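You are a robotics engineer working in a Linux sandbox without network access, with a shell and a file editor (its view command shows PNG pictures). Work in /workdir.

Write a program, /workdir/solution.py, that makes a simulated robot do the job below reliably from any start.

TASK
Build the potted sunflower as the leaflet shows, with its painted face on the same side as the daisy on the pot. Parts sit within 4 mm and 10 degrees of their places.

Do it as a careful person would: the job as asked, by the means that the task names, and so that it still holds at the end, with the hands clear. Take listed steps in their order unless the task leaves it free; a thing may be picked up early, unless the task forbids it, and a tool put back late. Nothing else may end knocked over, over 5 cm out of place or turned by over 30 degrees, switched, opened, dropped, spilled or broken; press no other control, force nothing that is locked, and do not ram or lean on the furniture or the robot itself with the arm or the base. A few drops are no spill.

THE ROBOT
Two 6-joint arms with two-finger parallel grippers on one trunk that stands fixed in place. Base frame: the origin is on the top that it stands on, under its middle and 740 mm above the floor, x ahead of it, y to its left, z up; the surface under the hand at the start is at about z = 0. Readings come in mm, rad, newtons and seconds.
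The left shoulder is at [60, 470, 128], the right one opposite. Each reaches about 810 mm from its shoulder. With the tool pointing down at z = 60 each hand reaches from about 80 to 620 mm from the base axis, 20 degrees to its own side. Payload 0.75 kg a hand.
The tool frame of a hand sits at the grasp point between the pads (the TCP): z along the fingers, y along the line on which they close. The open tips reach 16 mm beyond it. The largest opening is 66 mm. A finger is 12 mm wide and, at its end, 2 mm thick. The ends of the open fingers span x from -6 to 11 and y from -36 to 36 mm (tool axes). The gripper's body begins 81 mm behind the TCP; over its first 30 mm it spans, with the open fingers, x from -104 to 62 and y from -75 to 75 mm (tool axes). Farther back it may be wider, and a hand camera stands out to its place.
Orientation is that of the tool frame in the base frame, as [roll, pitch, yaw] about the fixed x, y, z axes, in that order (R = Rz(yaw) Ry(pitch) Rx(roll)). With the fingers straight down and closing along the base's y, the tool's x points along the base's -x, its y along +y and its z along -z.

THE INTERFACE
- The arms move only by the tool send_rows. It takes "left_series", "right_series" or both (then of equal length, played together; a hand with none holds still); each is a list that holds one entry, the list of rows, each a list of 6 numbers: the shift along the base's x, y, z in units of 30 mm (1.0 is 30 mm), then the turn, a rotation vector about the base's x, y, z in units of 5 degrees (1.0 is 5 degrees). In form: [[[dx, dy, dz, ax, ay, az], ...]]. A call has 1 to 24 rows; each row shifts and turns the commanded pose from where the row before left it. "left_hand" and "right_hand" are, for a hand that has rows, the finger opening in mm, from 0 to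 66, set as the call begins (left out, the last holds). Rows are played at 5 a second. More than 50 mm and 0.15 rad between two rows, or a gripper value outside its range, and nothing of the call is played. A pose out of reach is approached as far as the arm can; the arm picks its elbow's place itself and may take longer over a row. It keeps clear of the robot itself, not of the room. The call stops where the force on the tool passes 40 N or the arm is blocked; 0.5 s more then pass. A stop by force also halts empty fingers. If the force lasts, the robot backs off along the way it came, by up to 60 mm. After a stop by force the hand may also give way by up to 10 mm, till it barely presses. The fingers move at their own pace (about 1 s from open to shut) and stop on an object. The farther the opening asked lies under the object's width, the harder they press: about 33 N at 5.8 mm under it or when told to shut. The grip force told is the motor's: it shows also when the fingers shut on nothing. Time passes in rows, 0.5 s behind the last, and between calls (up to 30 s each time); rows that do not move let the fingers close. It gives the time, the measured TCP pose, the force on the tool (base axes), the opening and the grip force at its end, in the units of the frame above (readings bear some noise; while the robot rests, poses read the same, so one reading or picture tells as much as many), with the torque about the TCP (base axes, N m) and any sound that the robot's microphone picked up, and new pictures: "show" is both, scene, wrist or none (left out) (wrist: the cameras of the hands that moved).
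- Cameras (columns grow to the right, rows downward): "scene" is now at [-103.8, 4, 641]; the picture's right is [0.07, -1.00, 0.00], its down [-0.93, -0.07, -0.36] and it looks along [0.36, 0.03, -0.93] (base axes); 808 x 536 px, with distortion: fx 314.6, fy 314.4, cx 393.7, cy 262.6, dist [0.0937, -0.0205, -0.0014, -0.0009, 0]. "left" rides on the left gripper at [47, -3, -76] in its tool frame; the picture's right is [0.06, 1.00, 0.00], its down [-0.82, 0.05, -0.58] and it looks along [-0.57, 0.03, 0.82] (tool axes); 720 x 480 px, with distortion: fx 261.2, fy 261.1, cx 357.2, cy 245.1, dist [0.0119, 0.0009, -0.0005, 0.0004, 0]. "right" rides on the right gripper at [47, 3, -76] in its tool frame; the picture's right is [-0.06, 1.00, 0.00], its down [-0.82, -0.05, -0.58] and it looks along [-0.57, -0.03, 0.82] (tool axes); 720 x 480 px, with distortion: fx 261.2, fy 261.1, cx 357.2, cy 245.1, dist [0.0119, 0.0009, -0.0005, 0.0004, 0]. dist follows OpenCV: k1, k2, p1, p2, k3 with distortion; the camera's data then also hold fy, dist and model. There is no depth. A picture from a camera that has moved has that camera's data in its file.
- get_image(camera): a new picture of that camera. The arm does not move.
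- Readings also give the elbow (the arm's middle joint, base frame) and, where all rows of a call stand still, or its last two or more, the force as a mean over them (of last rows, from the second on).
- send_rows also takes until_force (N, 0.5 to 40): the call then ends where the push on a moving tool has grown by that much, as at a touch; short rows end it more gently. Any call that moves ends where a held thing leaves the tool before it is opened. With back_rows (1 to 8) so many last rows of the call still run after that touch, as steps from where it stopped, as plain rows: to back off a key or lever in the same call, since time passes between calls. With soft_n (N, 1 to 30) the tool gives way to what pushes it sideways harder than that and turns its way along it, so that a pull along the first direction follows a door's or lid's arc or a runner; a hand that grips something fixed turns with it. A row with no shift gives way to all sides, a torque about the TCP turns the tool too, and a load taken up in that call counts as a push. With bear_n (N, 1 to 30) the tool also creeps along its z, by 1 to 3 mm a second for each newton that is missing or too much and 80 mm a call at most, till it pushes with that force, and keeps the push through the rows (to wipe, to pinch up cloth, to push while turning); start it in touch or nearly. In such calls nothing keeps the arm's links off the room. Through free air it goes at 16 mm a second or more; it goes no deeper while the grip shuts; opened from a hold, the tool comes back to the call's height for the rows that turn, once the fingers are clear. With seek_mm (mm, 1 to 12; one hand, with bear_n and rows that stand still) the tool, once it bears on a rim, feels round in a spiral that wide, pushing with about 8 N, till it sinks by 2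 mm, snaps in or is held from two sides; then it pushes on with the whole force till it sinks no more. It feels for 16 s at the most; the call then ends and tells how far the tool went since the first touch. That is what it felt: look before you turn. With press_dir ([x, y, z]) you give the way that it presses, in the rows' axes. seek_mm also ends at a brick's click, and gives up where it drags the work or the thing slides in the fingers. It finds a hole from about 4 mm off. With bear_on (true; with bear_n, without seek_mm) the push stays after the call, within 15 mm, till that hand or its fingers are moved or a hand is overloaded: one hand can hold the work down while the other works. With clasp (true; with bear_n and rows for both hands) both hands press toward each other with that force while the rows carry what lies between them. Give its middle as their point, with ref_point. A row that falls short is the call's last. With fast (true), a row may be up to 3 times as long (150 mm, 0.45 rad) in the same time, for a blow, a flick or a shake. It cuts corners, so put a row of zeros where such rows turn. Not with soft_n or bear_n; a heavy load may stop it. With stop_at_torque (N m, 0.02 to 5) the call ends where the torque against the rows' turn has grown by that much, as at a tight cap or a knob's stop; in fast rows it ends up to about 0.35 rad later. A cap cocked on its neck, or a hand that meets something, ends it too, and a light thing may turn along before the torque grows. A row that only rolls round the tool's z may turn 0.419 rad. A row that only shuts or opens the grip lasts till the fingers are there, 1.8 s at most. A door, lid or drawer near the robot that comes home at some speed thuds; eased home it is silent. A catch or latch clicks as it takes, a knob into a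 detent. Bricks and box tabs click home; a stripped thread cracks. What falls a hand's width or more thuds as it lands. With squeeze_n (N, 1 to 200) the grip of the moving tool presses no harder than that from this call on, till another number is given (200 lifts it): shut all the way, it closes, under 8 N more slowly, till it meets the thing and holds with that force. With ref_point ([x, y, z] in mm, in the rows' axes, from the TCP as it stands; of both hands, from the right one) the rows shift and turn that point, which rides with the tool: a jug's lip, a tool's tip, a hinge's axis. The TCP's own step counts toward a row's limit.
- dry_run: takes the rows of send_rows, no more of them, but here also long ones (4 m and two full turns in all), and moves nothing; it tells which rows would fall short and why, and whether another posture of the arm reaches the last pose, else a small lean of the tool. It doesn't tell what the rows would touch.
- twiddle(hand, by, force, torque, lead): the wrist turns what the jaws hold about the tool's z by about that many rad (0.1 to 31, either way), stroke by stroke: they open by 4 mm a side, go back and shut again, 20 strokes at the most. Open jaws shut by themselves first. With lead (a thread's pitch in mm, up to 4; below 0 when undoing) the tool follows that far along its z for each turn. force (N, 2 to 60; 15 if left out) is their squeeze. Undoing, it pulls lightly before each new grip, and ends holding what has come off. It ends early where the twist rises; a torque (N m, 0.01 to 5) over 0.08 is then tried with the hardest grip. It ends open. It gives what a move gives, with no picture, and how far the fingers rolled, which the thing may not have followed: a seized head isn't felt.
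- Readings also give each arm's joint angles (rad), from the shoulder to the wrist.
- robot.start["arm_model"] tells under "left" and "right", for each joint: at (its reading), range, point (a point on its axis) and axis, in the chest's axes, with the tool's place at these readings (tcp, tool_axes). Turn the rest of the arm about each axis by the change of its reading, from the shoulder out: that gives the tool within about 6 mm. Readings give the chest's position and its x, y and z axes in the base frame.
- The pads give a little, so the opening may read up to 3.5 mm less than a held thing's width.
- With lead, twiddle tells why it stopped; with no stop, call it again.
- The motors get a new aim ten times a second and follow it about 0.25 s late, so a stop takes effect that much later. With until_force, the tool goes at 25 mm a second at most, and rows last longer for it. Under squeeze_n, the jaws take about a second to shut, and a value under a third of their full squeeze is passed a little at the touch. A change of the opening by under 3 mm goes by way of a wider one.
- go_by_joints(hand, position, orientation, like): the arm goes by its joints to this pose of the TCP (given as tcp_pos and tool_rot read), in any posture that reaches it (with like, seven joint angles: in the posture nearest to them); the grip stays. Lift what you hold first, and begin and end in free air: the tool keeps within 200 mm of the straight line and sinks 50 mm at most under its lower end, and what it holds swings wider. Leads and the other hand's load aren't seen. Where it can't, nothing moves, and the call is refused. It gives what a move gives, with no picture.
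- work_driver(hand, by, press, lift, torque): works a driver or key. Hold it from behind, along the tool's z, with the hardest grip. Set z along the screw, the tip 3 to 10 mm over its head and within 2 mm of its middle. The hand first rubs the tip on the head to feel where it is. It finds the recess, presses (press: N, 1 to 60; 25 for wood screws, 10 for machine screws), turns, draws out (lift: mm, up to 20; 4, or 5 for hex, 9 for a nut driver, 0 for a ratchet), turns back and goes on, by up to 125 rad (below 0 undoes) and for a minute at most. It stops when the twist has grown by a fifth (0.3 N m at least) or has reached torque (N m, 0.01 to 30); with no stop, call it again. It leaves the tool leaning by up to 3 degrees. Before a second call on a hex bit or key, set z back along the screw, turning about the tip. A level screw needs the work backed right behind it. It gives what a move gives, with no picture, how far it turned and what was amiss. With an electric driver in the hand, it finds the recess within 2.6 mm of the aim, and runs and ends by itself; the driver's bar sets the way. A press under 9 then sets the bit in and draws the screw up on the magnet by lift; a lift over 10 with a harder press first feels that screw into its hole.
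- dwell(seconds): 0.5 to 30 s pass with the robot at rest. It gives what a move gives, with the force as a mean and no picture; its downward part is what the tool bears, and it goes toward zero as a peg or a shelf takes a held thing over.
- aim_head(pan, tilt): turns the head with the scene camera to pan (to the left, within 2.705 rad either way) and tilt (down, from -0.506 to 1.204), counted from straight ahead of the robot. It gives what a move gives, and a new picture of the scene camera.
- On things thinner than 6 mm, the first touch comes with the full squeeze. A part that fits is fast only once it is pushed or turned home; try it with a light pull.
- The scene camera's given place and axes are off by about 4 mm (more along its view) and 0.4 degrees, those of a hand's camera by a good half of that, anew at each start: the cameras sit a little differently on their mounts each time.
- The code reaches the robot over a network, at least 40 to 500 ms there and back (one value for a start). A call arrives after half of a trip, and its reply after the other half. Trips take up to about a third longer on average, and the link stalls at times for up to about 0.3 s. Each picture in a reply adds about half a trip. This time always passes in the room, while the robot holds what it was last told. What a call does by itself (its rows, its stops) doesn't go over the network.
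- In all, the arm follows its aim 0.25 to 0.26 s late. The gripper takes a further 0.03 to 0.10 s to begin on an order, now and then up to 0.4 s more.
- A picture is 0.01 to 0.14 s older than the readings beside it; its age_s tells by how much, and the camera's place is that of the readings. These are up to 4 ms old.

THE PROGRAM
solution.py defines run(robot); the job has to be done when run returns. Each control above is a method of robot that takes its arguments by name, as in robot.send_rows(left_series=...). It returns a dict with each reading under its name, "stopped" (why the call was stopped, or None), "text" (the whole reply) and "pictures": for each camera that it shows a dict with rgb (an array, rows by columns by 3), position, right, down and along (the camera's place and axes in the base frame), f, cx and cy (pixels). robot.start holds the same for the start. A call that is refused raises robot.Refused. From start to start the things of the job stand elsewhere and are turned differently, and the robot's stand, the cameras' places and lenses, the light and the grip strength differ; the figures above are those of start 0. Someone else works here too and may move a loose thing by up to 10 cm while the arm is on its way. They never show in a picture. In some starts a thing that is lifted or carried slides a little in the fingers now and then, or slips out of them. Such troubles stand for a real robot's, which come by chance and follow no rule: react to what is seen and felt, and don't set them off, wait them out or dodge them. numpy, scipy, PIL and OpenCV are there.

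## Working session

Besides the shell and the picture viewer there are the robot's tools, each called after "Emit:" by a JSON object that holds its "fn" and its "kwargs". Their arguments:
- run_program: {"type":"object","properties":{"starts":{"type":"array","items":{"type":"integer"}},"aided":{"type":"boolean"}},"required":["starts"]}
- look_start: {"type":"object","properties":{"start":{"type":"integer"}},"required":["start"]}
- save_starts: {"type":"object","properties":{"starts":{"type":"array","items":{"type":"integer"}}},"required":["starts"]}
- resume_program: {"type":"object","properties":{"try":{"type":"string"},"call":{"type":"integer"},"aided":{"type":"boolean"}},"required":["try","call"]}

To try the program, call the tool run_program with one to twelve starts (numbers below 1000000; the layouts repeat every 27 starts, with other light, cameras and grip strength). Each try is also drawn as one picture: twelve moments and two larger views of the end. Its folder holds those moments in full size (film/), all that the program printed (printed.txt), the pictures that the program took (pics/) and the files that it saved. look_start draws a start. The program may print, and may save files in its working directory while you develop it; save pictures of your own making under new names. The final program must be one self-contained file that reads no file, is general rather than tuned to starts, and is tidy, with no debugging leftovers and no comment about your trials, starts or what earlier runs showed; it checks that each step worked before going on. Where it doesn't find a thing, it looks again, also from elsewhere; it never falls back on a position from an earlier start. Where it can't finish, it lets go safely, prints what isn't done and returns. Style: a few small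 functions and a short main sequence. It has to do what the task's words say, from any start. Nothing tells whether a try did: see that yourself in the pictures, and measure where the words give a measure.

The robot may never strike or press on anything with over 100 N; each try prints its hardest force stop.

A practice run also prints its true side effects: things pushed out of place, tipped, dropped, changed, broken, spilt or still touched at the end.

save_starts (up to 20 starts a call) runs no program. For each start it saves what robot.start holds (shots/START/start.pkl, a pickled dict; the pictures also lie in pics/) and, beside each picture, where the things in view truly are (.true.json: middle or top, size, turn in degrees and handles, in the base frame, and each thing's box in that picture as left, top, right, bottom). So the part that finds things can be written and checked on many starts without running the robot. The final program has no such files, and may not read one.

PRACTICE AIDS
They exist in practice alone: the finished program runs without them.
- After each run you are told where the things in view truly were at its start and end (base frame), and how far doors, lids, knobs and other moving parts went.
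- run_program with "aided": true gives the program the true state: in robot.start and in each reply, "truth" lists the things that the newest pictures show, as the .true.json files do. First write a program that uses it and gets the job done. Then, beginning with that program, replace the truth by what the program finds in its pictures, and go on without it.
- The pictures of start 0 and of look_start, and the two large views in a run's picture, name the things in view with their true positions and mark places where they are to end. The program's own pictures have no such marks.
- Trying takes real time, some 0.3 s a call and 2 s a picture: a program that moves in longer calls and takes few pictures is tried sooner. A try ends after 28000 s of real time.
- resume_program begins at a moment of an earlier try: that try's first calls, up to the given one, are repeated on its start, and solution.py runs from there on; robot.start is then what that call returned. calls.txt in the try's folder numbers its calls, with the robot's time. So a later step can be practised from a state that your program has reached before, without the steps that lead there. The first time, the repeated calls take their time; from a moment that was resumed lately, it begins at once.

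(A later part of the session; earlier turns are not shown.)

```bash
cd /workdir; r=$(ls -d runs/* | tail -1); cut -c1-420 $r/log.txt | head -70
```

```text
[5] survey [] 3.5s  pot[1.1 2.  2.1]y76.0t0.0/0 leaflet[-1.9 -1.2 -0.5]y-1.0t0.0/0 disc[-1.   3.3  0. ]y-2.0t0.0/93 leaves[ 2.1 -0.9 -5.4]y176.0t0.0/0 stem[-0.8  0.4  0. ]y149.0t0.0/0 clip[-3.8 -0.3  3.5]y-179.0t0.0/0
[7] fit calibrate ['hand'] 221/284 [-0.   0.3  0.2 -2.7 -1.1  0.5]
[9] fit calibrate ['hand'] 230/284 [ 0.2  0.3  0.3 -2.7 -1.4  0.9]
[28] fit calibrate ['hand'] 241/271 [ 0.1 -0.1  0.1  0.6 -1.8 -2.7]
[30] fit calibrate ['hand'] 206/292 [-0.  -0.2 -0.   0.4 -1.8 -2. ]
[45] fit calibrate ['hand', 'pot'] 221/284 141/173 191/284 167/179 178/212 166/199 239/259 162/183 187/215 193/212 240/270 128/174 152/294 161/182 202/210 193/205 238/255 169/203 205/227 160/178 [-0.  -0.  -0.4 -1.7 -1.4 -0. ] [-1.1 -0.1  0.2  2.4  0.8  4.3] [-0.   0.3  0.1 -2.9 -1.2  0.6] [-1.  -0.3 -0.1  1.9  1.3  3.3] [-0.  -0.1  0.1  0.7 -1.9 -2.8]
[45] daisy_turn [] 0.3s -76
[45] fit calibrate ['hand', 'pot'] 220/284 147/173 182/284 167/179 184/215 169/199 257/257 160/179 188/213 194/213 241/270 131/174 143/294 163/184 208/210 195/206 253/256 169/203 205/224 161/177 [ 0.  -0.   0.1 -0.2 -1.  -0. ] [-1.  -0.1  0.3  2.4  0.8  4.3] [-0.   0.3  0.1 -2.9 -1.3  0.6] [-0.9 -0.3 -0.1  1.9  1.3  3.3] [-0.  -0.1  0.1  0.7 -1.9 -2.7]
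[45] calibrate [] 39.8s  pot[-1.6  0.6  2. ]y-0.3t0.0/0
[51] survey [] 2.2s  pot[-1.6  0.6  2. ]y-0.3t0.0/0 leaflet[-1.9 -1.2 -0.5]y-1.0t0.0/0 disc[-0.1  4.6  0. ]y-2.0t0.0/93 leaves[ 1.8 -0.8 -5.4]y176.0t0.0/0 stem[-0.8  0.4  0. ]y149.0t0.0/0 clip[-3.8 -0.3  3.5]y-179.0t0.0/0
[59] fit locate ['stem', 'stem'] 103/131 116/171 99/147 [-0.3  0.1 30.3 -0.8  2.3 -0.8]
[59] fit locate ['stem', 'stem'] 103/130 116/171 99/147 [-0.2 -0.2  0.5  2.4 -1.2 -0.8]
[59] fit locate ['stem', 'stem'] 103/130 116/171 99/147 [ -0.2  -0.2 -29.4  -0.4   0.3  -0.8]
[59] fit locate ['stem', 'stem'] 103/131 116/171 99/147 [-0.3  0.1 30.4 -0.2  0.4 -0.8]
[59] fit locate ['stem', 'stem'] 23/77 0/97 1/79 [-21.    2.5 -15.2  10.9   8.8  -2.3]
[59] locate ['right', 'stem'] 6.3s  pot[-1.6  0.6  2. ]y-0.3t0.0/0 stem[-3.2  0.9 -0.8]y89.5t0.3/0
[59] choose_grasp ['right', 'stem'] 4.1s lean 0
[64]   settle right (1.5, 4) -> None 2 calls, miss [-0.7  0.  -0.2  0.2  1.  -3.1] w 65.9
[65] fit pick ['stem'] 68/85 [-0.1 -0.1 -0.2 -0.1  0.2 -0.2]
[73]   glide right (10,) -> True 7 calls, miss [-0.  -0.  -0.1  0.4 -0.7 -0.7] w 30.0
[75]   settle right () -> None 2 calls, miss [-0.1  0.  -0.1  0.4 -0.4  0.8] w 30.0
[84]   glide right (4, 20) -> True 8 calls, miss [-0.1 -0.1  0.1 -0.3  0.2 -0.7] w 9.0
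[84]       (-0.6 -1.5 -31.9 F0) (-0.6 -2.7 -28.3 F-2) (0.2 -1.6 -24.6 F-2) (0.6 -1.6 -20.2 F-3) (1.3 -0.2 -13.5 F-2) (1.2 -0.8 -8.2 F-2) (0.0 -0.1 -4.9 F-2) (-0.3 0.2 -0.7 F-3)
[87]   glide right (15, 20) -> True 3 calls, miss [ 0.   0.1  0.1 -0.8  0.5  0.2] w 9.0
[87] pick ['right', 'stem'] 12.0s  pot[-1.6  0.6  2. ]y-0.3t0.0/0 stem[-3.1  1.  -0.6]y-0.5t0.4/1
[88] fit place ['stem'] 100/117 [ 0.5  0.6  0.9 -0.3  0.8  0.2]
[93]   glide right (10,) -> True 3 calls, miss [-0.6 -0.1  0.  -0.5  1.7 -4.6] w 9.0
[98]   settle right (1, 2) -> None 5 calls, miss [ 0.1  0.1  0.2 -0.4 -0.6  0. ] w 9.0
[101]    LAG left [ 62.8  -8.  -47.1  35.9 376.6 239.9] t: 291.4 left_tcp_pos: [135.4, 433.1, 354.4] left_tool_rot: [-3.009, 0.375, 3.009] left_force: [0.2, 0.6, 1.7] left_moment: [0.01, 0.07, -0.06] left_grip_width: 65.7 left_finger_force: 0.1 left_joint 
[103] STOPPED stopped in row 16 (left hand): the force on the tool passed its limit at 48 N (the readings are from after the stop); the commanded pose is now the measured one
[105]    LAG left [ 2.6 -2.8 -4.5 -0.9  9.6 -0.2] t: 307.8 left_tcp_pos: [214.7, 82.6, 131.8] left_tool_rot: [2.431, -0.338, -1.127] left_force: [-0.6, 0.9, 1.5] left_mean force: [-0.67, 1.48, 0.76] left_moment: [0.02, -0.04, -0.06] left_grip_width: 
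[107] fit sight_in ['stem', 'pot'] 67/77 92/101 140/167 184/228 94/107 158/175 [-0.1 -0.5 -0.9  0.  -0.1 -0.3] [ 0.   0.1  0.1 -0.8  0.4  0.3]
[107] sight_in ['right', 'stem'] 1.4s  pot[-1.4  1.5  2.4]y-0.2t0.1/0 stem[-1.7  0.4 -0.9]y-0.3t0.4/1
[108]   settle right (0.4, 2) -> None 1 calls, miss [-0.2 -0.1  0.4  0.2 -0.2  1.9] w 9.0
[109] fit sight_in ['stem', 'pot'] 67/77 92/101 141/168 188/229 128/164 177/222 93/97 151/165 [-0.  -0.1  0.2  0.1 -0.1  0.2] [-0.1 -0.1 -0.   0.2 -0.1 -0.4]
[109] sight_in ['right', 'stem'] 1.5s  pot[-1.5  1.1  2. ]y-0.3t0.1/0 stem[-1.4  0.9 -1.4]y-0.2t0.2/0
[123]   settle right (0.35, 2) -> None 14 calls, miss [ 0.1 -0.2 -0.1  1.  -0.1  0.6] w 9.0
[131]   glide right (1.5, 7) -> True 8 calls, miss [-0.1  0.1  0.1  0.4  0.2  0.2] w 9.0
[131]       (1.4 0.1 10.9 F0) (1.1 0.3 7.7 F2) (1.1 -0.4 5.4 F2) (1.1 -0.3 5.3 F2) (0.2 0.2 0.2 F1) (0.3 0.1 0.3 F0) (0.4 -0.1 0.4 F0) (0.4 0.2 0.2 F1)
[147]   glide right (2.5, 10) -> False 16 calls, miss [ 1.1 -0.3  0.   0.1  0.2 18.3] w 9.1
[147]       (0.5 0.4 43.8 F2) (0.3 0.4 42.6 F2) (0.1 -0.0 39.0 F1) (0.1 -0.0 36.8 F1) (0.3 0.2 34.4 F1) (0.2 0.2 32.8 F1) (0.0 -0.2 29.3 F2) (-0.0 -0.0 28.2 F0) (0.3 0.0 25.6 F1) (0.2 -0.1 19.8 F0) (0.6 -0.4 19.1 F1) (0.6 -0.3 19.1 F1) (0.5 -0.3 18.6 F3) (0.0 -0.2 18.5 F7) (0.1 -0.0 18.3 F7) (0.1 0.2 18.3 F13)
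[157]   glide right (10, 20) -> True 8 calls, miss [ 0.2  0.   0.2 -0.8 -0.   0.1] w 26.0
[157] let_go ['right', 'stem'] 0.1s  pot[-1.5  1.1  2. ]y-0.3t0.1/0 stem[-1.1  1.4 -1.8]y-0.2t1.3/0
[157] place ['right', 'stem'] 17.0s  pot[-1.5  1.1  2. ]y-0.3t0.1/0 stem[-1.1  1.4 -1.8]y-0.2t1.3/0
[159]    LAG left [-1.6 -2.1 -3.7 -0.4  6.  -4.6] t: 368.8 left_tcp_pos: [205.3, 419.1, 296.9] left_tool_rot: [3.134, 0.068, 2.998] left_force: [0.3, -1.5, -1.8] left_mean force: [0.0, -1.34, -2.08] left_moment: [-0.08, -0.08, 0.08] left_grip_width: 
[161] survey [] 2.4s  pot[-1.5  1.1  2. ]y-0.3t0.1/0 leaflet[-1.9 -1.2 -0.5]y-1.0t0.0/0 stem[-1.1  1.4 -1.8]y-0.2t1.3/0 disc[-0.8  3.9  0. ]y-2.0t0.0/93 leaves[ 2.2 -1.6 -5.4]y176.0t0.0/0 clip[-3.7 -0.3  3.5]y-179.0t0.0/0
[168] fit locate ['leaves', 'leaves'] 208/217 165/184 145/147 [-0.3 -0.2  3.6 -5.   1.9  4.7]
[168] fit locate ['leaves', 'leaves'] 208/217 165/184 145/147 [-0.3 -0.2  3.6 -1.6 -1.7  4.7]
[168] fit locate ['leaves', 'leaves'] 208/217 165/184 145/147 [-0.3 -0.2 -6.4 -1.8 -1.4  4.7]
[168] fit locate ['leaves', 'leaves'] 20/143 12/110 22/211 [ 7.6 -3.2 -9.9  6.  -2.2 -0. ]
[168] fit locate ['leaves', 'leaves'] 50/237 16/184 25/149 [  8.4 -13.5   5.4   0.6   2.9   1.4]
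[168] locate ['right', 'leaves'] 6.8s  pot[-1.5  1.1  2. ]y-0.3t0.1/0 leaves[-2.8  0.3 -0.7]y179.6t0.4/0
[168] choose_grasp ['right', 'leaves'] 2.3s lean 20
[171]   settle right (1.5, 4) -> None 2 calls, miss [-0.5  0.4 -0.1 -0.6 -0.3 -0.8] w 65.9
[172] fit pick ['leaves'] 254/256 [ 0.6  0.1  0.   0.2 -0.3 -0.1]
[178]   glide right (10,) -> True 5 calls, miss [-0.1  0.1 -0.  -0.5 -0.1  1.6] w 43.8
[183]   settle right () -> None 5 calls, miss [ 0.2 -0.1  0.   0.6  0.1 -0.7] w 44.2
[193]   glide right (4, 20) -> True 9 calls, miss [-0.1 -0.  -0.  -0.3 -0.2 -1.1] w 22.6
[193]       (-1.4 -1.9 -31.5 F-2) (-2.0 -2.9 -28.1 F-3) (-1.3 -2.1 -23.6 F-2) (-0.1 -1.3 -19.0 F-3) (-0.3 -0.5 -13.7 F-2) (0.0 0.1 -10.5 F-3) (0.0 0.4 -7.6 F-3) (-0.8 0.1 -2.7 F-4) (-0.3 -0.2 -1.1 F-3)
[195]   glide right (15, 20) -> True 2 calls, miss [ 0.  -0.2 -0.3  1.2 -0.2  0.7] w 22.6
[195] pick ['right', 'leaves'] 9.8s  pot[-1.5  1.1  2. ]y-0.3t0.1/0 leaves[-2.6  0.9  0.5]y179.5t0.4/0
[196] fit place ['leaves'] 289/291 [-0.4 -0.2  0.2  0.2  0.9 -0.7]
[197]    LAG left [-1.7 -2.6 -3.6 -0.5  7.1 -1.9] t: 435.6 left_tcp_pos: [205.2, 420.4, 299.3] left_tool_rot: [3.134, 0.077, 3.002] left_force: [0.6, -0.7, 0.0] left_mean force: [0.09, -0.18, -0.01] left_moment: [0.03, 0.03, 0.02] left_grip_width: 65
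[200]   glide right (10,) -> True 2 calls, miss [-0.5  0.4 -0.3  1.   0.3 -3.8] w 22.5
[205]   settle right (1, 2) -> None 5 calls, miss [ 0.1 -0.1 -0.   0.8  0.5 -1.7] w 22.5
[207]    LAG left [-1.  -1.1 -4.5 -0.9  9.3 -7.8] t: 466.1 left_tcp_pos: [159.0, 98.0, 199.4] left_tool_rot: [2.247, 0.834, 0.485] left_force: [-0.8, 3.6, -1.0] left_mean force: [-0.88, 3.32, -0.94] left_moment: [-0.02, 0.0, -0.08] left_grip_width: 6
[209] STOPPED stopped in row 5 (left hand): the arm was blocked (upper arm on something outside); the commanded pose is now the measured one
[210] STOPPED stopped in row 3 (left hand): the arm was blocked (upper arm on something outside); the commanded pose is now the measured one
[211] STOPPED stopped in row 3 (left hand): the arm was blocked (upper arm on something outside); the commanded pose is now the measured one
[212] STOPPED stopped in row 3 (left hand): the arm was blocked (upper arm on something outside); the commanded pose is now the measured one
```

```bash
cd /workdir; r=$(ls -d runs/* | tail -1); cut -c1-330 $r/log.txt | tail -n +71 | grep -v "STOPPED\|fit locate" | head -70; python - <<'E'
import pickle,numpy as np
np.set_printoptions(precision=2,suppress=True,linewidth=200)
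L=pickle.load(open('/workdir/runs/011_start13/log.pkl','rb'))
for i in list(range(98,106))+list(range(205,212))+[419,420]: print(i,np.delete(L[i]['left_joint angles'],2),L[i]['left_tcp_pos'],L[i]['left_elbow'],L[i]['left_force'])
print(L[101]['text'][-500:])
E
```

```text
[214]    LAG left [ 3.8 -1.6 -0.2  3.6  3.2 -6. ] t: 522.3 left_tcp_pos: [81.9, 73.5, 210.2] left_tool_rot: [2.222, 0.904, 1.555] left_force: [1.1, 3.1, 0.2] left_mean force: [2.16, 3.75, -0.44] left_moment: [0.06, 0.05, -0.05] left_grip_width: 65.7 
[216] fit sight_in ['leaves', 'stem'] 82/106 143/167 66/76 168/183 214/226 33/67 [-3.1  0.4 -8.9  0.7 -0.5  1.6] [-0.5 -1.5 -0.2  1.3 -1.9 -0.3]
[216] sight_in ['right', 'leaves'] 1.2s  pot[-1.5  1.1  2. ]y-0.3t0.1/0 leaves[-3.2  0.4  0.1]y179.5t1.5/2
[230]   settle right (0.4, 2) -> None 14 calls, miss [ 0.3 -0.1  0.   0.2  1.7 -0.7] w 22.5
[231] fit sight_in ['leaves', 'stem'] 85/109 144/167 63/76 166/182 68/77 167/176 202/223 32/59 [-0.1 -0.1 -0.2  0.3  0.4 -0.1] [ 0.   0.1  0.2  0.1 -0.4  0.8]
[231] sight_in ['right', 'leaves'] 1.8s  pot[-1.5  1.1  2. ]y-0.3t0.1/0 leaves[-2.9  0.5 -0.2]y179.8t0.3/0
[237]   settle right (0.35, 2) -> None 6 calls, miss [-0.1 -0.1  0.1 -0.1 -0.  -0.2] w 22.5
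[245]   glide right (1.5, 7) -> True 8 calls, miss [ 0.1 -0.1  0.4  0.1 -0.2  1.5] w 22.5
[245]       (0.3 1.3 11.7 F0) (0.5 1.9 10.3 F3) (-0.3 0.8 7.7 F2) (-0.5 0.0 5.4 F1) (-0.5 -0.3 3.9 F1) (0.0 -0.7 2.2 F1) (0.1 -0.6 2.3 F1) (0.1 -0.2 1.5 F1)
[281]   glide right (2.5, 10) -> False 36 calls, miss [ 1.2 -0.1 -0.2  0.5  2.1 22.9] w 22.5
[281]       (0.1 0.1 103.8 F2) (0.3 -0.1 99.9 F1) (0.3 0.0 98.8 F2) (0.3 0.2 95.9 F3) (0.5 0.6 94.3 F1) (0.2 -0.0 90.6 F0) (0.4 0.5 89.7 F3) (0.4 0.2 85.9 F1) (0.5 -0.5 82.0 F2) (0.4 -0.2 80.1 F2) (0.5 -0.8 77.0 F1) (1.0 0.0 74.6 F2) (1.3 1.0 72.8 F1) (1.0 -0.0 69.7 F2) (-0.0 -1.0 65.7 F2) (0.0 -0.8 65.5 F2) (0.3 0.5 63.8 F2) (0
[285]    LAG right [ -1.9   0.9   0.2   0.2  -3.3 -24.8] t: 595.4 left_tcp_pos: [79.2, 71.1, 212.1] left_tool_rot: [2.224, 0.913, 1.552] left_force: [-0.2, -0.6, 0.8] left_moment: [0.01, -0.03, -0.02] left_grip_width: 65.7 left_finger_force: 0.0 left_joint 
[286]    LAG right [ -1.6   0.7   0.4   0.8  -1.9 -23.3] t: 596.4 left_tcp_pos: [79.2, 71.1, 212.1] left_tool_rot: [2.224, 0.913, 1.552] left_force: [0.5, 1.2, 0.0] left_moment: [0.01, 0.01, 0.02] left_grip_width: 65.7 left_finger_force: 0.1 left_joint angl
[287]    LAG right [ -1.7   0.8   0.2   0.9  -1.7 -24.3] t: 597.4 left_tcp_pos: [79.2, 71.1, 212.1] left_tool_rot: [2.224, 0.913, 1.552] left_force: [0.5, 0.4, 0.3] left_moment: [0.03, 0.02, 0.02] left_grip_width: 65.7 left_finger_force: 0.1 left_joint angl
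[288]    LAG right [ -1.8   0.9   0.3   0.6  -1.3 -24.8] t: 598.4 left_tcp_pos: [79.2, 71.1, 212.1] left_tool_rot: [2.224, 0.913, 1.552] left_force: [0.2, -0.6, -0.2] left_moment: [0.04, 0.03, 0.03] left_grip_width: 65.7 left_finger_force: 0.1 left_joint an
[289]    LAG right [ -1.7   0.6   0.4   1.1  -0.9 -22. ] t: 599.4 left_tcp_pos: [79.2, 71.1, 212.1] left_tool_rot: [2.224, 0.913, 1.552] left_force: [-0.2, 0.4, -0.1] left_moment: [0.02, -0.01, 0.02] left_grip_width: 65.7 left_finger_force: 0.1 left_joint a
[290]    LAG right [ -1.6   0.3   0.7   1.7   0.1 -23.3] t: 600.5 left_tcp_pos: [79.2, 71.1, 212.1] left_tool_rot: [2.224, 0.913, 1.552] left_force: [-0.1, 0.7, -1.1] left_moment: [0.01, -0.04, 0.0] left_grip_width: 65.7 left_finger_force: 0.0 left_joint an
[291]    LAG right [ -1.8   0.4   0.8   0.9  -0.1 -23.9] t: 601.5 left_tcp_pos: [79.2, 71.1, 212.1] left_tool_rot: [2.224, 0.913, 1.552] left_force: [-0.3, 0.9, -0.1] left_moment: [0.02, -0.04, -0.03] left_grip_width: 65.7 left_finger_force: 0.0 left_joint 
[292]    LAG right [ -1.6   0.5   0.7   0.6   0.5 -24.8] t: 602.5 left_tcp_pos: [79.2, 71.1, 212.1] left_tool_rot: [2.224, 0.913, 1.552] left_force: [0.0, -0.3, 0.4] left_moment: [0.0, 0.01, 0.02] left_grip_width: 65.7 left_finger_force: 0.1 left_joint angl
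[293]    LAG right [ -1.7   0.6   0.6   0.3   0.8 -23.1] t: 603.5 left_tcp_pos: [79.2, 71.1, 212.1] left_tool_rot: [2.224, 0.913, 1.552] left_force: [0.2, -0.2, 0.9] left_moment: [-0.01, 0.03, 0.0] left_grip_width: 65.7 left_finger_force: 0.0 left_joint ang
[294]    LAG right [ -1.6   0.6   0.7  -0.    1.7 -23.4] t: 604.5 left_tcp_pos: [79.0, 71.2, 212.1] left_tool_rot: [2.224, 0.913, 1.552] left_force: [-0.2, 0.6, 0.5] left_moment: [0.01, 0.0, 0.01] left_grip_width: 65.7 left_finger_force: 0.0 left_joint angl
[295]    LAG right [ -1.6   0.7   0.8  -0.7   2.1 -23.1] t: 605.6 left_tcp_pos: [79.0, 71.2, 212.1] left_tool_rot: [2.224, 0.913, 1.552] left_force: [0.2, 0.8, 0.2] left_moment: [0.01, 0.01, 0.0] left_grip_width: 65.7 left_finger_force: 0.0 left_joint angle
[295]   glide right (10, 20) -> True 12 calls, miss [ 0.1  0.1  0.2 -1.3 -0.2  0.7] w 39.4
[295] let_go ['right', 'leaves'] 0.1s  pot[-1.5  1.1  2. ]y-0.3t0.1/0 leaves[-2.4  1.7 -1.8]y179.5t1.0/0
[295] place ['right', 'leaves'] 57.4s  pot[-1.5  1.1  2. ]y-0.3t0.1/0 leaves[-2.4  1.7 -1.8]y179.5t1.0/0
[299] survey [] 2.5s  pot[-1.5  1.1  2. ]y-0.3t0.1/0 leaflet[-1.9 -1.2 -0.5]y-1.0t0.0/0 stem[-4.   0.5 -1.3]y-0.2t0.2/0 leaves[-2.4  1.7 -1.8]y179.5t1.0/0 disc[-1.2  3.1  0. ]y-2.0t0.0/93 clip[-3.8 -0.3  3.5]y-179.0t0.0/0
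[305] locate ['right', 'clip'] 4.8s  pot[-1.5  1.1  2. ]y-0.3t0.1/0 clip[-2.8 -0.2  1.8]y179.1t0.6/0
[305] choose_grasp ['right', 'clip'] 1.2s lean 10
[308]   settle right (1.5, 4) -> None 2 calls, miss [ 0.   0.3 -0.  -0.3 -0.5 -1.9] w 65.7
[309] fit pick ['clip'] 98/101 [-0.6  0.1 -0.2  0.2  0.4  0.3]
[314]   glide right (10,) -> True 4 calls, miss [0.3 0.  0.1 0.5 0.7 0.3] w 35.8
[326]   settle right () -> None 12 calls, miss [-0.1 -0.2  0.2  0.4  0.5 -0.9] w 35.8
[336]   glide right (4, 20) -> True 9 calls, miss [ 0.3  0.1  0.  -0.1 -0.5 -0.3] w 15.3
[336]       (-1.4 -1.2 -31.3 F-2) (-1.2 -0.5 -26.6 F-3) (-2.0 0.9 -22.3 F-2) (-0.7 1.2 -19.2 F-3) (-1.0 0.8 -15.7 F-3) (0.8 0.9 -10.1 F-3) (0.9 0.3 -6.6 F-3) (0.7 0.3 -3.3 F-2) (-0.1 -0.5 -0.3 F-3)
[337]   glide right (15, 20) -> True 1 calls, miss [-0.2  0.1 -0.1 -1.  -1.1  0.3] w 15.3
[337] pick ['right', 'clip'] 6.7s  pot[-1.5  1.1  2. ]y-0.3t0.1/0 clip[-3.1 -0.5  2.1]y179.6t0.5/0
[338] fit place ['clip'] 79/83 [ 0.7  1.1  0.5 -0.3  0.4 -0.7]
[343]   glide right (10,) -> True 2 calls, miss [-0.9  0.4 -0.1  0.3  1.  -7. ] w 15.3
[345]   settle right (1, 2) -> None 2 calls, miss [-0.2  0.2  0.  -0.3  0.4 -1.3] w 15.3
[352] fit sight_in ['clip', 'stem'] 52/58 101/107 54/62 96/123 63/69 0/0 [-0.5 -1.2 -0.  -0.7 -0.1 -0.3] [-0.3  0.2 -0.1 -0.7  1.2  2.8]
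[352] sight_in ['right', 'clip'] 1.3s  pot[-1.5  1.1  2. ]y-0.3t0.1/0 clip[-2.9  0.7  2.2]y179.8t1.4/2
[366]   settle right (0.4, 2) -> None 14 calls, miss [ 0.3  0.   0.   0.4 -0.6  2.8] w 15.3
[367] fit sight_in ['clip', 'stem'] 53/58 101/108 53/61 95/122 52/59 95/124 64/73 0/0 [ 0.   0.1 -0.1 -0.2 -0.2  0. ] [-0.1  0.2 -0.2 -0.2 -0.3 -0. ]
[367] sight_in ['right', 'clip'] 1.7s  pot[-1.5  1.1  2. ]y-0.3t0.1/0 clip[-2.5  0.9  1.9]y179.8t0.4/0
[374]   settle right (0.35, 2) -> None 7 calls, miss [ 0.1 -0.  -0.1 -0.1 -0.1  0.8] w 15.3
[382]   glide right (1.5, 7) -> True 8 calls, miss [-0.2 -0.1  0.2  0.1  0.2 -1.8] w 15.3
[382]       (0.2 0.4 10.1 F2) (0.1 0.7 9.9 F2) (-0.6 -0.2 5.1 F0) (-1.5 -0.5 5.0 F-1) (-1.6 -0.7 5.0 F1) (-1.4 1.4 -0.5 F0) (-1.8 1.4 -0.5 F1) (0.1 0.2 -1.8 F1)
[389]   glide right (2.5, 10) -> False 7 calls, miss [ 1.5 -0.3  0.1  0.  -0.7 25.7] w 15.3
[389]       (0.5 0.1 29.1 F1) (0.8 0.6 26.5 F1) (-0.1 0.6 25.9 F6) (-0.2 0.5 25.9 F6) (0.5 0.4 25.9 F8) (0.2 0.4 25.8 F10) (0.0 -0.7 25.7 F14)
[396]   glide right (10, 20) -> True 5 calls, miss [-0.4 -0.  -0.1  0.4 -0.4 -4.6] w 31.0
[396] let_go ['right', 'clip'] 0.1s  pot[-1.5  1.1  2. ]y-0.3t0.1/0 clip[-1.8  1.2  0.7]y179.6t1.6/0
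[396] place ['right', 'clip'] 6.9s  pot[-1.5  1.1  2. ]y-0.3t0.1/0 clip[-1.8  1.2  0.7]y179.6t1.6/0
[400] survey [] 2.4s  pot[-1.5  1.1  2. ]y-0.3t0.1/0 leaflet[-1.9 -1.2 -0.5]y-1.0t0.0/0 stem[-3.3  0.6  1.5]y-0.5t0.4/0 leaves[-3.4  1.7 -1.8]y179.5t1.0/0 clip[-1.8  1.2  0.7]y179.6t1.6/0 disc[-0.7  3.7  0. ]y-2.0t0.0/93
[419] locate ['left', 'disc'] 9.8s  pot[-1.5  1.1  2. ]y-0.3t0.1/0 disc[-1.4 -0.1 -1.3]y0.6t3.3/93
[419] choose_grasp ['left', 'disc'] 1.4s lean 20
[420] !! pick Trouble('the left arm was stopped: stopped in row 19 (left hand): the arm was blocked (upper arm on something outside); the commanded pose is now the measured one')
[420] Traceback (most recent call last):
  File "solution.py", line 961, in run
    try: _run(Spy(robot))
         ~~~~^^^^^^^^^^^^
  File "solution.py", line 883, in run
    pick(bench, arm, step)
    ~~~~^^^^^^^^^^^^^^^^^^
  File "solution.py", line 919, in g
    try: r=f(*a,**k)
           ~^^^^^^^^
  File "solution.py", line 797, in pick
    travel(bench, arm, arm.solve(lifted(thing.pose() @ hold, step.rise)), 66)
    ~~~~~~^^^^^^^^^^^^^^^^^^^^^^^^^^^^^^^^^^^^^^^^^^^^^^^^^^^^^^^^^^^^^^^^^^^
  File "solution.py", line 616, in travel
98 [ 0.4  -0.64  1.85 -0.03  1.9   0.32] [204.5, 414.7, 310.4] [-62.8, 519.6, 404.9] [1.2, 0.3, -0.4]
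99 [-0.13 -0.99  1.85  0.25  1.95 -0.14] [136.8, 434.9, 354.2] [-153.0, 440.4, 346.3] [0.4, -0.1, 0.6]
100 [-0.03 -0.99  1.85  0.21  1.94 -0.07] [136.3, 433.2, 353.9] [-159.1, 464.6, 342.1] [-0.8, -1.1, 0.2]
101 [ 0.16 -0.99  1.85  0.13  1.91  0.07] [135.4, 433.1, 354.4] [-157.0, 504.9, 339.4] [0.2, 0.6, 1.7]
102 [ 0.26 -1.    1.85  0.09  1.9   0.15] [134.9, 432.7, 354.4] [-152.8, 528.7, 343.3] [0.0, 0.9, 1.1]
103 [-0.32 -0.34  1.83 -0.01  2.14  0.82] [214.1, 522.6, 278.5] [19.3, 458.1, 430.7] [-6.0, -15.5, 3.5]
104 [0.85 0.18 1.86 0.85 1.18 2.36] [214.6, 83.1, 132.3] [137.9, 383.4, 414.3] [-0.6, 1.4, 1.0]
105 [0.85 0.18 1.86 0.85 1.18 2.36] [214.7, 82.6, 131.8] [134.5, 382.9, 411.0] [-0.6, 0.9, 1.5]
205 [ 0.36 -0.69  1.92 -0.02  1.84  0.21] [205.2, 420.4, 299.3] [-74.4, 521.0, 396.8] [-0.3, -0.3, -0.2]
206 [ 0.78 -0.55  2.31  1.06  0.99 -1.6 ] [158.6, 168.6, 256.4] [-14.8, 543.0, 414.2] [0.7, 0.6, 1.8]
207 [ 1.06 -0.33  2.42  1.59  0.51 -2.48] [159.0, 98.0, 199.4] [40.0, 507.0, 430.4] [-0.8, 3.6, -1.0]
208 [ 1.06 -0.33  2.42  1.59  0.51 -2.48] [159.0, 97.9, 199.6] [40.0, 507.0, 430.4] [-1.3, 3.7, -1.1]
209 [ 0.96 -0.62  2.53  1.55  0.55 -2.44] [156.1, 151.4, 249.4] [-13.4, 573.8, 409.9] [-0.1, 2.9, -0.9]
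210 [ 0.96 -0.62  2.52  1.56  0.56 -2.42] [153.9, 150.3, 253.6] [-13.4, 573.8, 409.9] [0.6, -1.8, 0.0]
211 [ 0.94 -0.63  2.54  1.55  0.59 -2.38] [153.3, 154.3, 250.6] [-17.6, 576.1, 406.3] [3.1, -6.8, 0.0]
419 [ 1.68 -0.26  2.17 -0.4   1.44  2.12] [112.5, 235.4, 150.8] [63.9, 488.6, 431.2] [1.8, 4.5, -1.9]
420 [ 1.22 -0.57  2.25  0.02  1.3  -0.11] [130.1, 263.7, 182.1] [19.3, 576.7, 413.9] [0.8, -0.4, -0.8]
.0 mm and 0.105 rad)
right_tcp_pos: [162.8, 27.7, 196.0]
right_tool_rot: [3.1, 0.007, 1.893]
right_force: [-0.4, 0.5, -1.6]
right_moment: [0.07, -0.02, -0.02]
right_grip_width: 9.0
right_finger_force: 20.3
right_joint angles: [1.384, 0.553, 0.0, 0.871, -0.04, 1.702, 2.625]
right_elbow: [98.4, -264.9, 352.0]
left joints allow a turn about the tool's z of: [3.491, -3.142]
chest position: [0.1, -0.0, 128.0]
chest axes: [[1.0, 0.0, 0.0], [0.0, 1.0, 0.0], [0.0, 0.0, 1.0]]
head pan, tilt: [0.0, 1.098]
```

View /workdir/runs/011_start13/film.png

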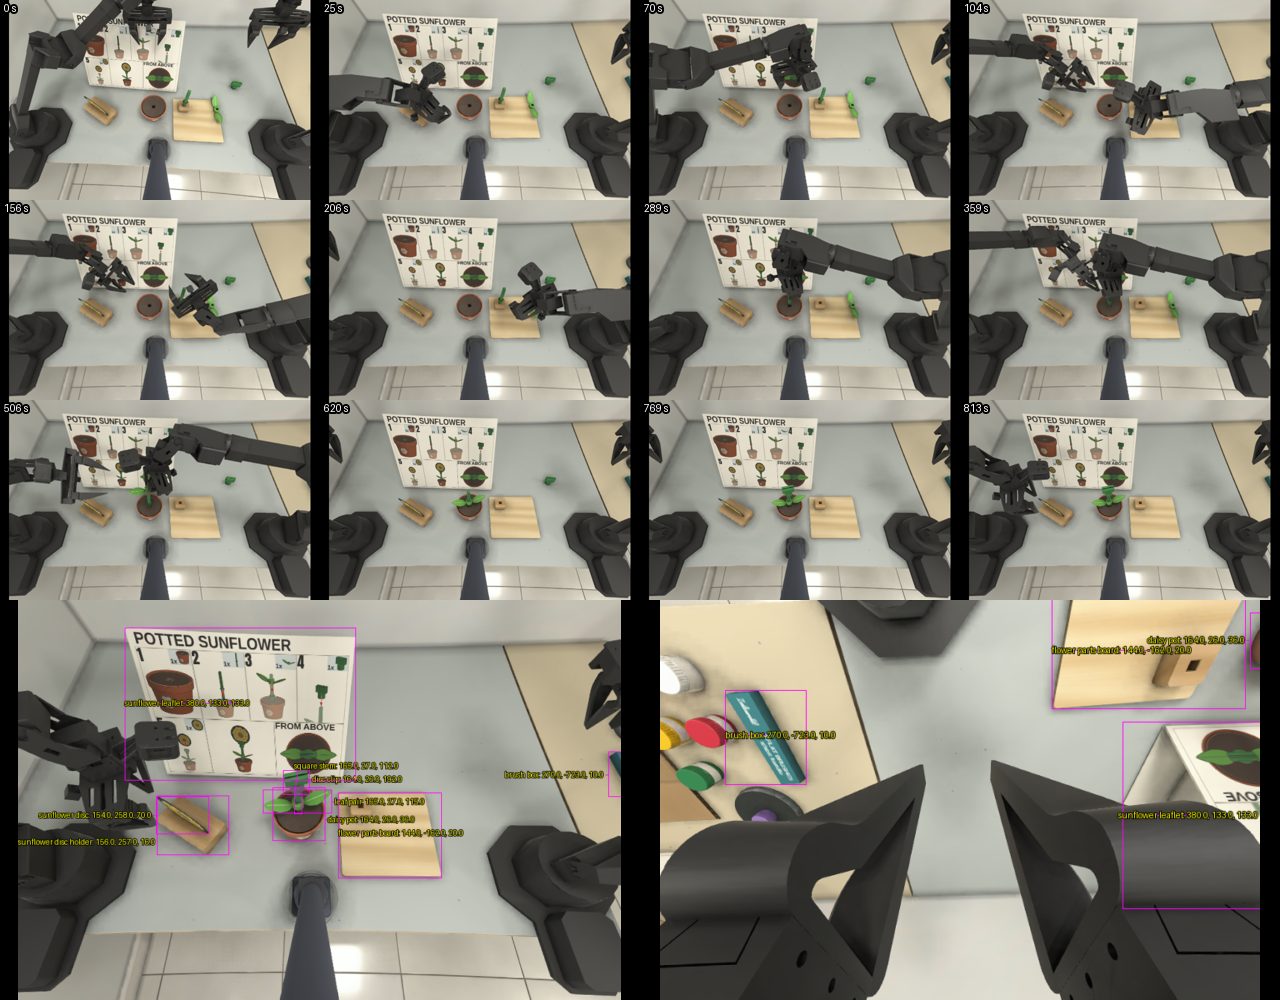

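```bash
cd /workdir; ls; wc -l src/*.py dev/*.py; cat src/a_geo.py src/b_shapes.py
```

```text
__pycache__
dev
pics
runs
shots
solution.py
src
start0
tmp
tools
   85 src/a_geo.py
   50 src/b_shapes.py
  269 src/c_see.py
  128 src/d_arm.py
  119 src/e_plan.py
  102 src/f_find.py
  133 src/g_build.py
   31 dev/base.py
   30 dev/e1.py
   31 dev/e2.py
   28 dev/e3.py
   16 dev/e4.py
   76 dev/harness.py
   27 dev/kin.py
 1125 total
"""Builds the potted sunflower: stem into the pot, leaves and clip onto the stem, disc into the clip.

The hands lie some degrees off their readings, so each arm first calibrates itself on the pot. Every
pose then comes from fitting the outlines of simple solids to the pictures. Lengths are in mm.
"""
import collections
import itertools

import cv2
import numpy as np
from numpy.linalg import inv, norm
from scipy.ndimage import gaussian_filter1d
from scipy.spatial import ConvexHull, cKDTree
from scipy.spatial.transform import Rotation

# ---------------------------------------------------------------- poses and solids

X, Y, Z = np.eye(3)
REST = np.zeros(3)


def pose(turn=REST, shift=REST):
    """A 4 x 4 pose from a rotation vector in degrees and a shift."""
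    matrix = np.eye(4)
    matrix[:3, :3] = cv2.Rodrigues(np.radians(np.asarray(turn, float)))[0]
    matrix[:3, 3] = shift
    return matrix


def framed(axes, origin):
    return pose(Rotation.from_matrix(np.transpose(axes)).as_rotvec(degrees=True), origin)


def turn_of(matrix):
    return np.degrees(cv2.Rodrigues(matrix[:3, :3])[0][:, 0])


def gap(goal, now):
    """The turn (degrees) and the shift that lead from one pose to another, in base axes."""
    return np.r_[turn_of(goal @ inv(now)), goal[:3, 3] - now[:3, 3]]


def moved(matrix, points):
    return np.asarray(points) @ matrix[:3, :3].T + matrix[:3, 3]


def lifted(matrix, height):
    return pose(shift=height * Z) @ matrix


def tilt_of(matrix):
    return np.degrees(np.arccos(np.clip(matrix[2, 2], -1, 1)))


def yaw_of(matrix):
    return np.degrees(np.arctan2(matrix[1, 0] - matrix[0, 1], matrix[0, 0] + matrix[1, 1]))


def block(xs, ys, zs, bevel=0.0):
    """The corners of a box whose edges are cut back by the bevel."""
    corners = np.array(list(itertools.product(xs, ys, zs)), float)
    inward = bevel * np.sign(corners.mean(0) - corners)
    return np.unique(np.vstack([corners + inward * (1 - axis) for axis in np.eye(3)]), axis=0)


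def lathe(*rings, sides=40):
    """The corners of a round solid given as (radius, height) pairs."""
    angles = np.arange(sides) * 2 * np.pi / sides
    return np.vstack([np.c_[r * np.cos(angles), r * np.sin(angles), np.full(sides, z)] for r, z in rings])


def skin(shape, spacing):
    """Points spread over a shape's surface."""
    points = []
    for _, _, corners in shape:
        for a, b, c in corners[ConvexHull(corners, qhull_options="QJ").simplices]:
            parts = int(max(norm(a - b), norm(a - c), norm(b - c)) / spacing) + 1
            u, v = np.tril_indices(parts + 1)
            points.append(a + (np.outer(u - v, b - a) + np.outer(v, c - a)) / parts)
    points = np.vstack([corners for _, _, corners in shape] + points)
    return points[np.unique(np.round(points / spacing) @ [1, 1e3, 1e6], return_index=True)[1]]


class Trouble(Exception):
    """A step did not work."""


# ---------------------------------------------------------------- the things' shapes
# A shape lists convex solids as (layer, tint, corners). In a picture a higher layer hides a lower one;
# a solid without a tint is only an obstacle. Every part stands on its origin with the leaves' plane
# along x and the daisy's side toward -y; the disc has its origin in its middle.

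def blade(side):
    widths = {0: 2, 0.05: 5.1, 0.13: 9.2, 0.25: 12.8, 0.4: 14.3, 0.55: 14, 0.7: 10.6, 0.85: 6.6, 1: 1.3}
    return np.array([[side * (11 + 54.9 * along - 0.39 * skin), edge * width, 5.9 + 24.2 * along + 0.92 * skin]
                     for along, width in widths.items() for edge in (-1, 1) for skin in (-1.25, 1.25)])


def drawing(points):
    return moved(pose(61 * X, (0, -96.5, 3)), np.c_[np.array(points)[:, :2], np.zeros(len(points))])


def square(half, *heights):
    return block((-half, half), (-half, half), heights)


POT = [(2, "clay", lathe((51.6, 58.6), (53.1, 74.6), (51.8, 76.1), sides=48)),
       (2, "clay", lathe((37.9, 0), (38.9, 1.5), (48.3, 58))), (3, "dark", square(5.45, 71.6))]
STEM = [(4, "green", square(4.95, 0, 150)), (4, "green", lathe((11, 62), (11, 64), sides=24))]
LEAVES = [(4, "green", lathe((10.7, 0), (11.9, 1.2), (11.9, 17.7), (10.7, 18.9), sides=24)),
          (4, "green", blade(1)), (4, "green", blade(-1)), (5, "dark", square(5.37, 18.9))]
CLIP = [(4, "green", block((-19.7, 19.7), (-7.7, 7.7), (19, 41), bevel=1.4)),
        (4, "green", lathe((11.7, 0), (12.9, 1.2), (12.9, 18.5), (11.7, 19.7), sides=24))]
DISC = [(6, "any", moved(pose(90 * X), lathe((60, -0.6), (60, 0.6), sides=60)))]
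SOCKET = [(0, None, square(22, -11, 28))]
HOLDER = [(0, None, block((-65, 65), (-35, 35), (-70, -38)))]
LEAFLET = [(1, "dark", drawing([(side * x - 151, y) for side in (-1, 1) for x, y in ((18, 151), (31, 157), (46, 224), (22, 236))])),
           (1, "dark", drawing(lathe((52.7, 0), sides=20) + (125.5, 66.9, 0))),
           (0, None, np.vstack([block((-210, 210), (-97, 97), [0]), block((-210, 210), [48], [265])]))]
SHOULDERS = [(0, None, lathe((110, 0), (70, 80), (55, 165)) + (60, y, 0)) for y in (-470, 470)]
MAST = [(0, None, lathe((48, 0), (36, 140))), (0, None, np.vstack([lathe((24, 90)), lathe((24, 570)) - 162 * X]))]

FINGER = np.vstack([block((-0.95, 8.94), (-0.2, 1.7), [15.5]), block((-27.1, 26), [7.15], [-54.2]),
                    block((-27.1, 22.4), [32.5], [-54.2])])
KNUCKLE = block((-27, 33), (6, 30), (-75, -55))
HAND = [(9, None, corners) for corners in (
    block((-28, 30), (-75, 75), (-115, -78)), block((-108, -28), (-28, 28), (-135, -80)),
    block((30, 62), (-14, 14), (-100, -62)), lathe((42, -115), (48, -235), sides=12))]
PAD = np.array([3.5, 0, 8])       # the middle of the grip in the tool frame
CAMERA = np.array([47, 0, -76])


def fingers(opening):
    return [(layer, tint, (corners + Y * opening / 2) * [1, side, 1])
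            for side in (-1, 1) for layer, tint, corners in ((8, "dark", FINGER), (9, None, KNUCKLE))]
```

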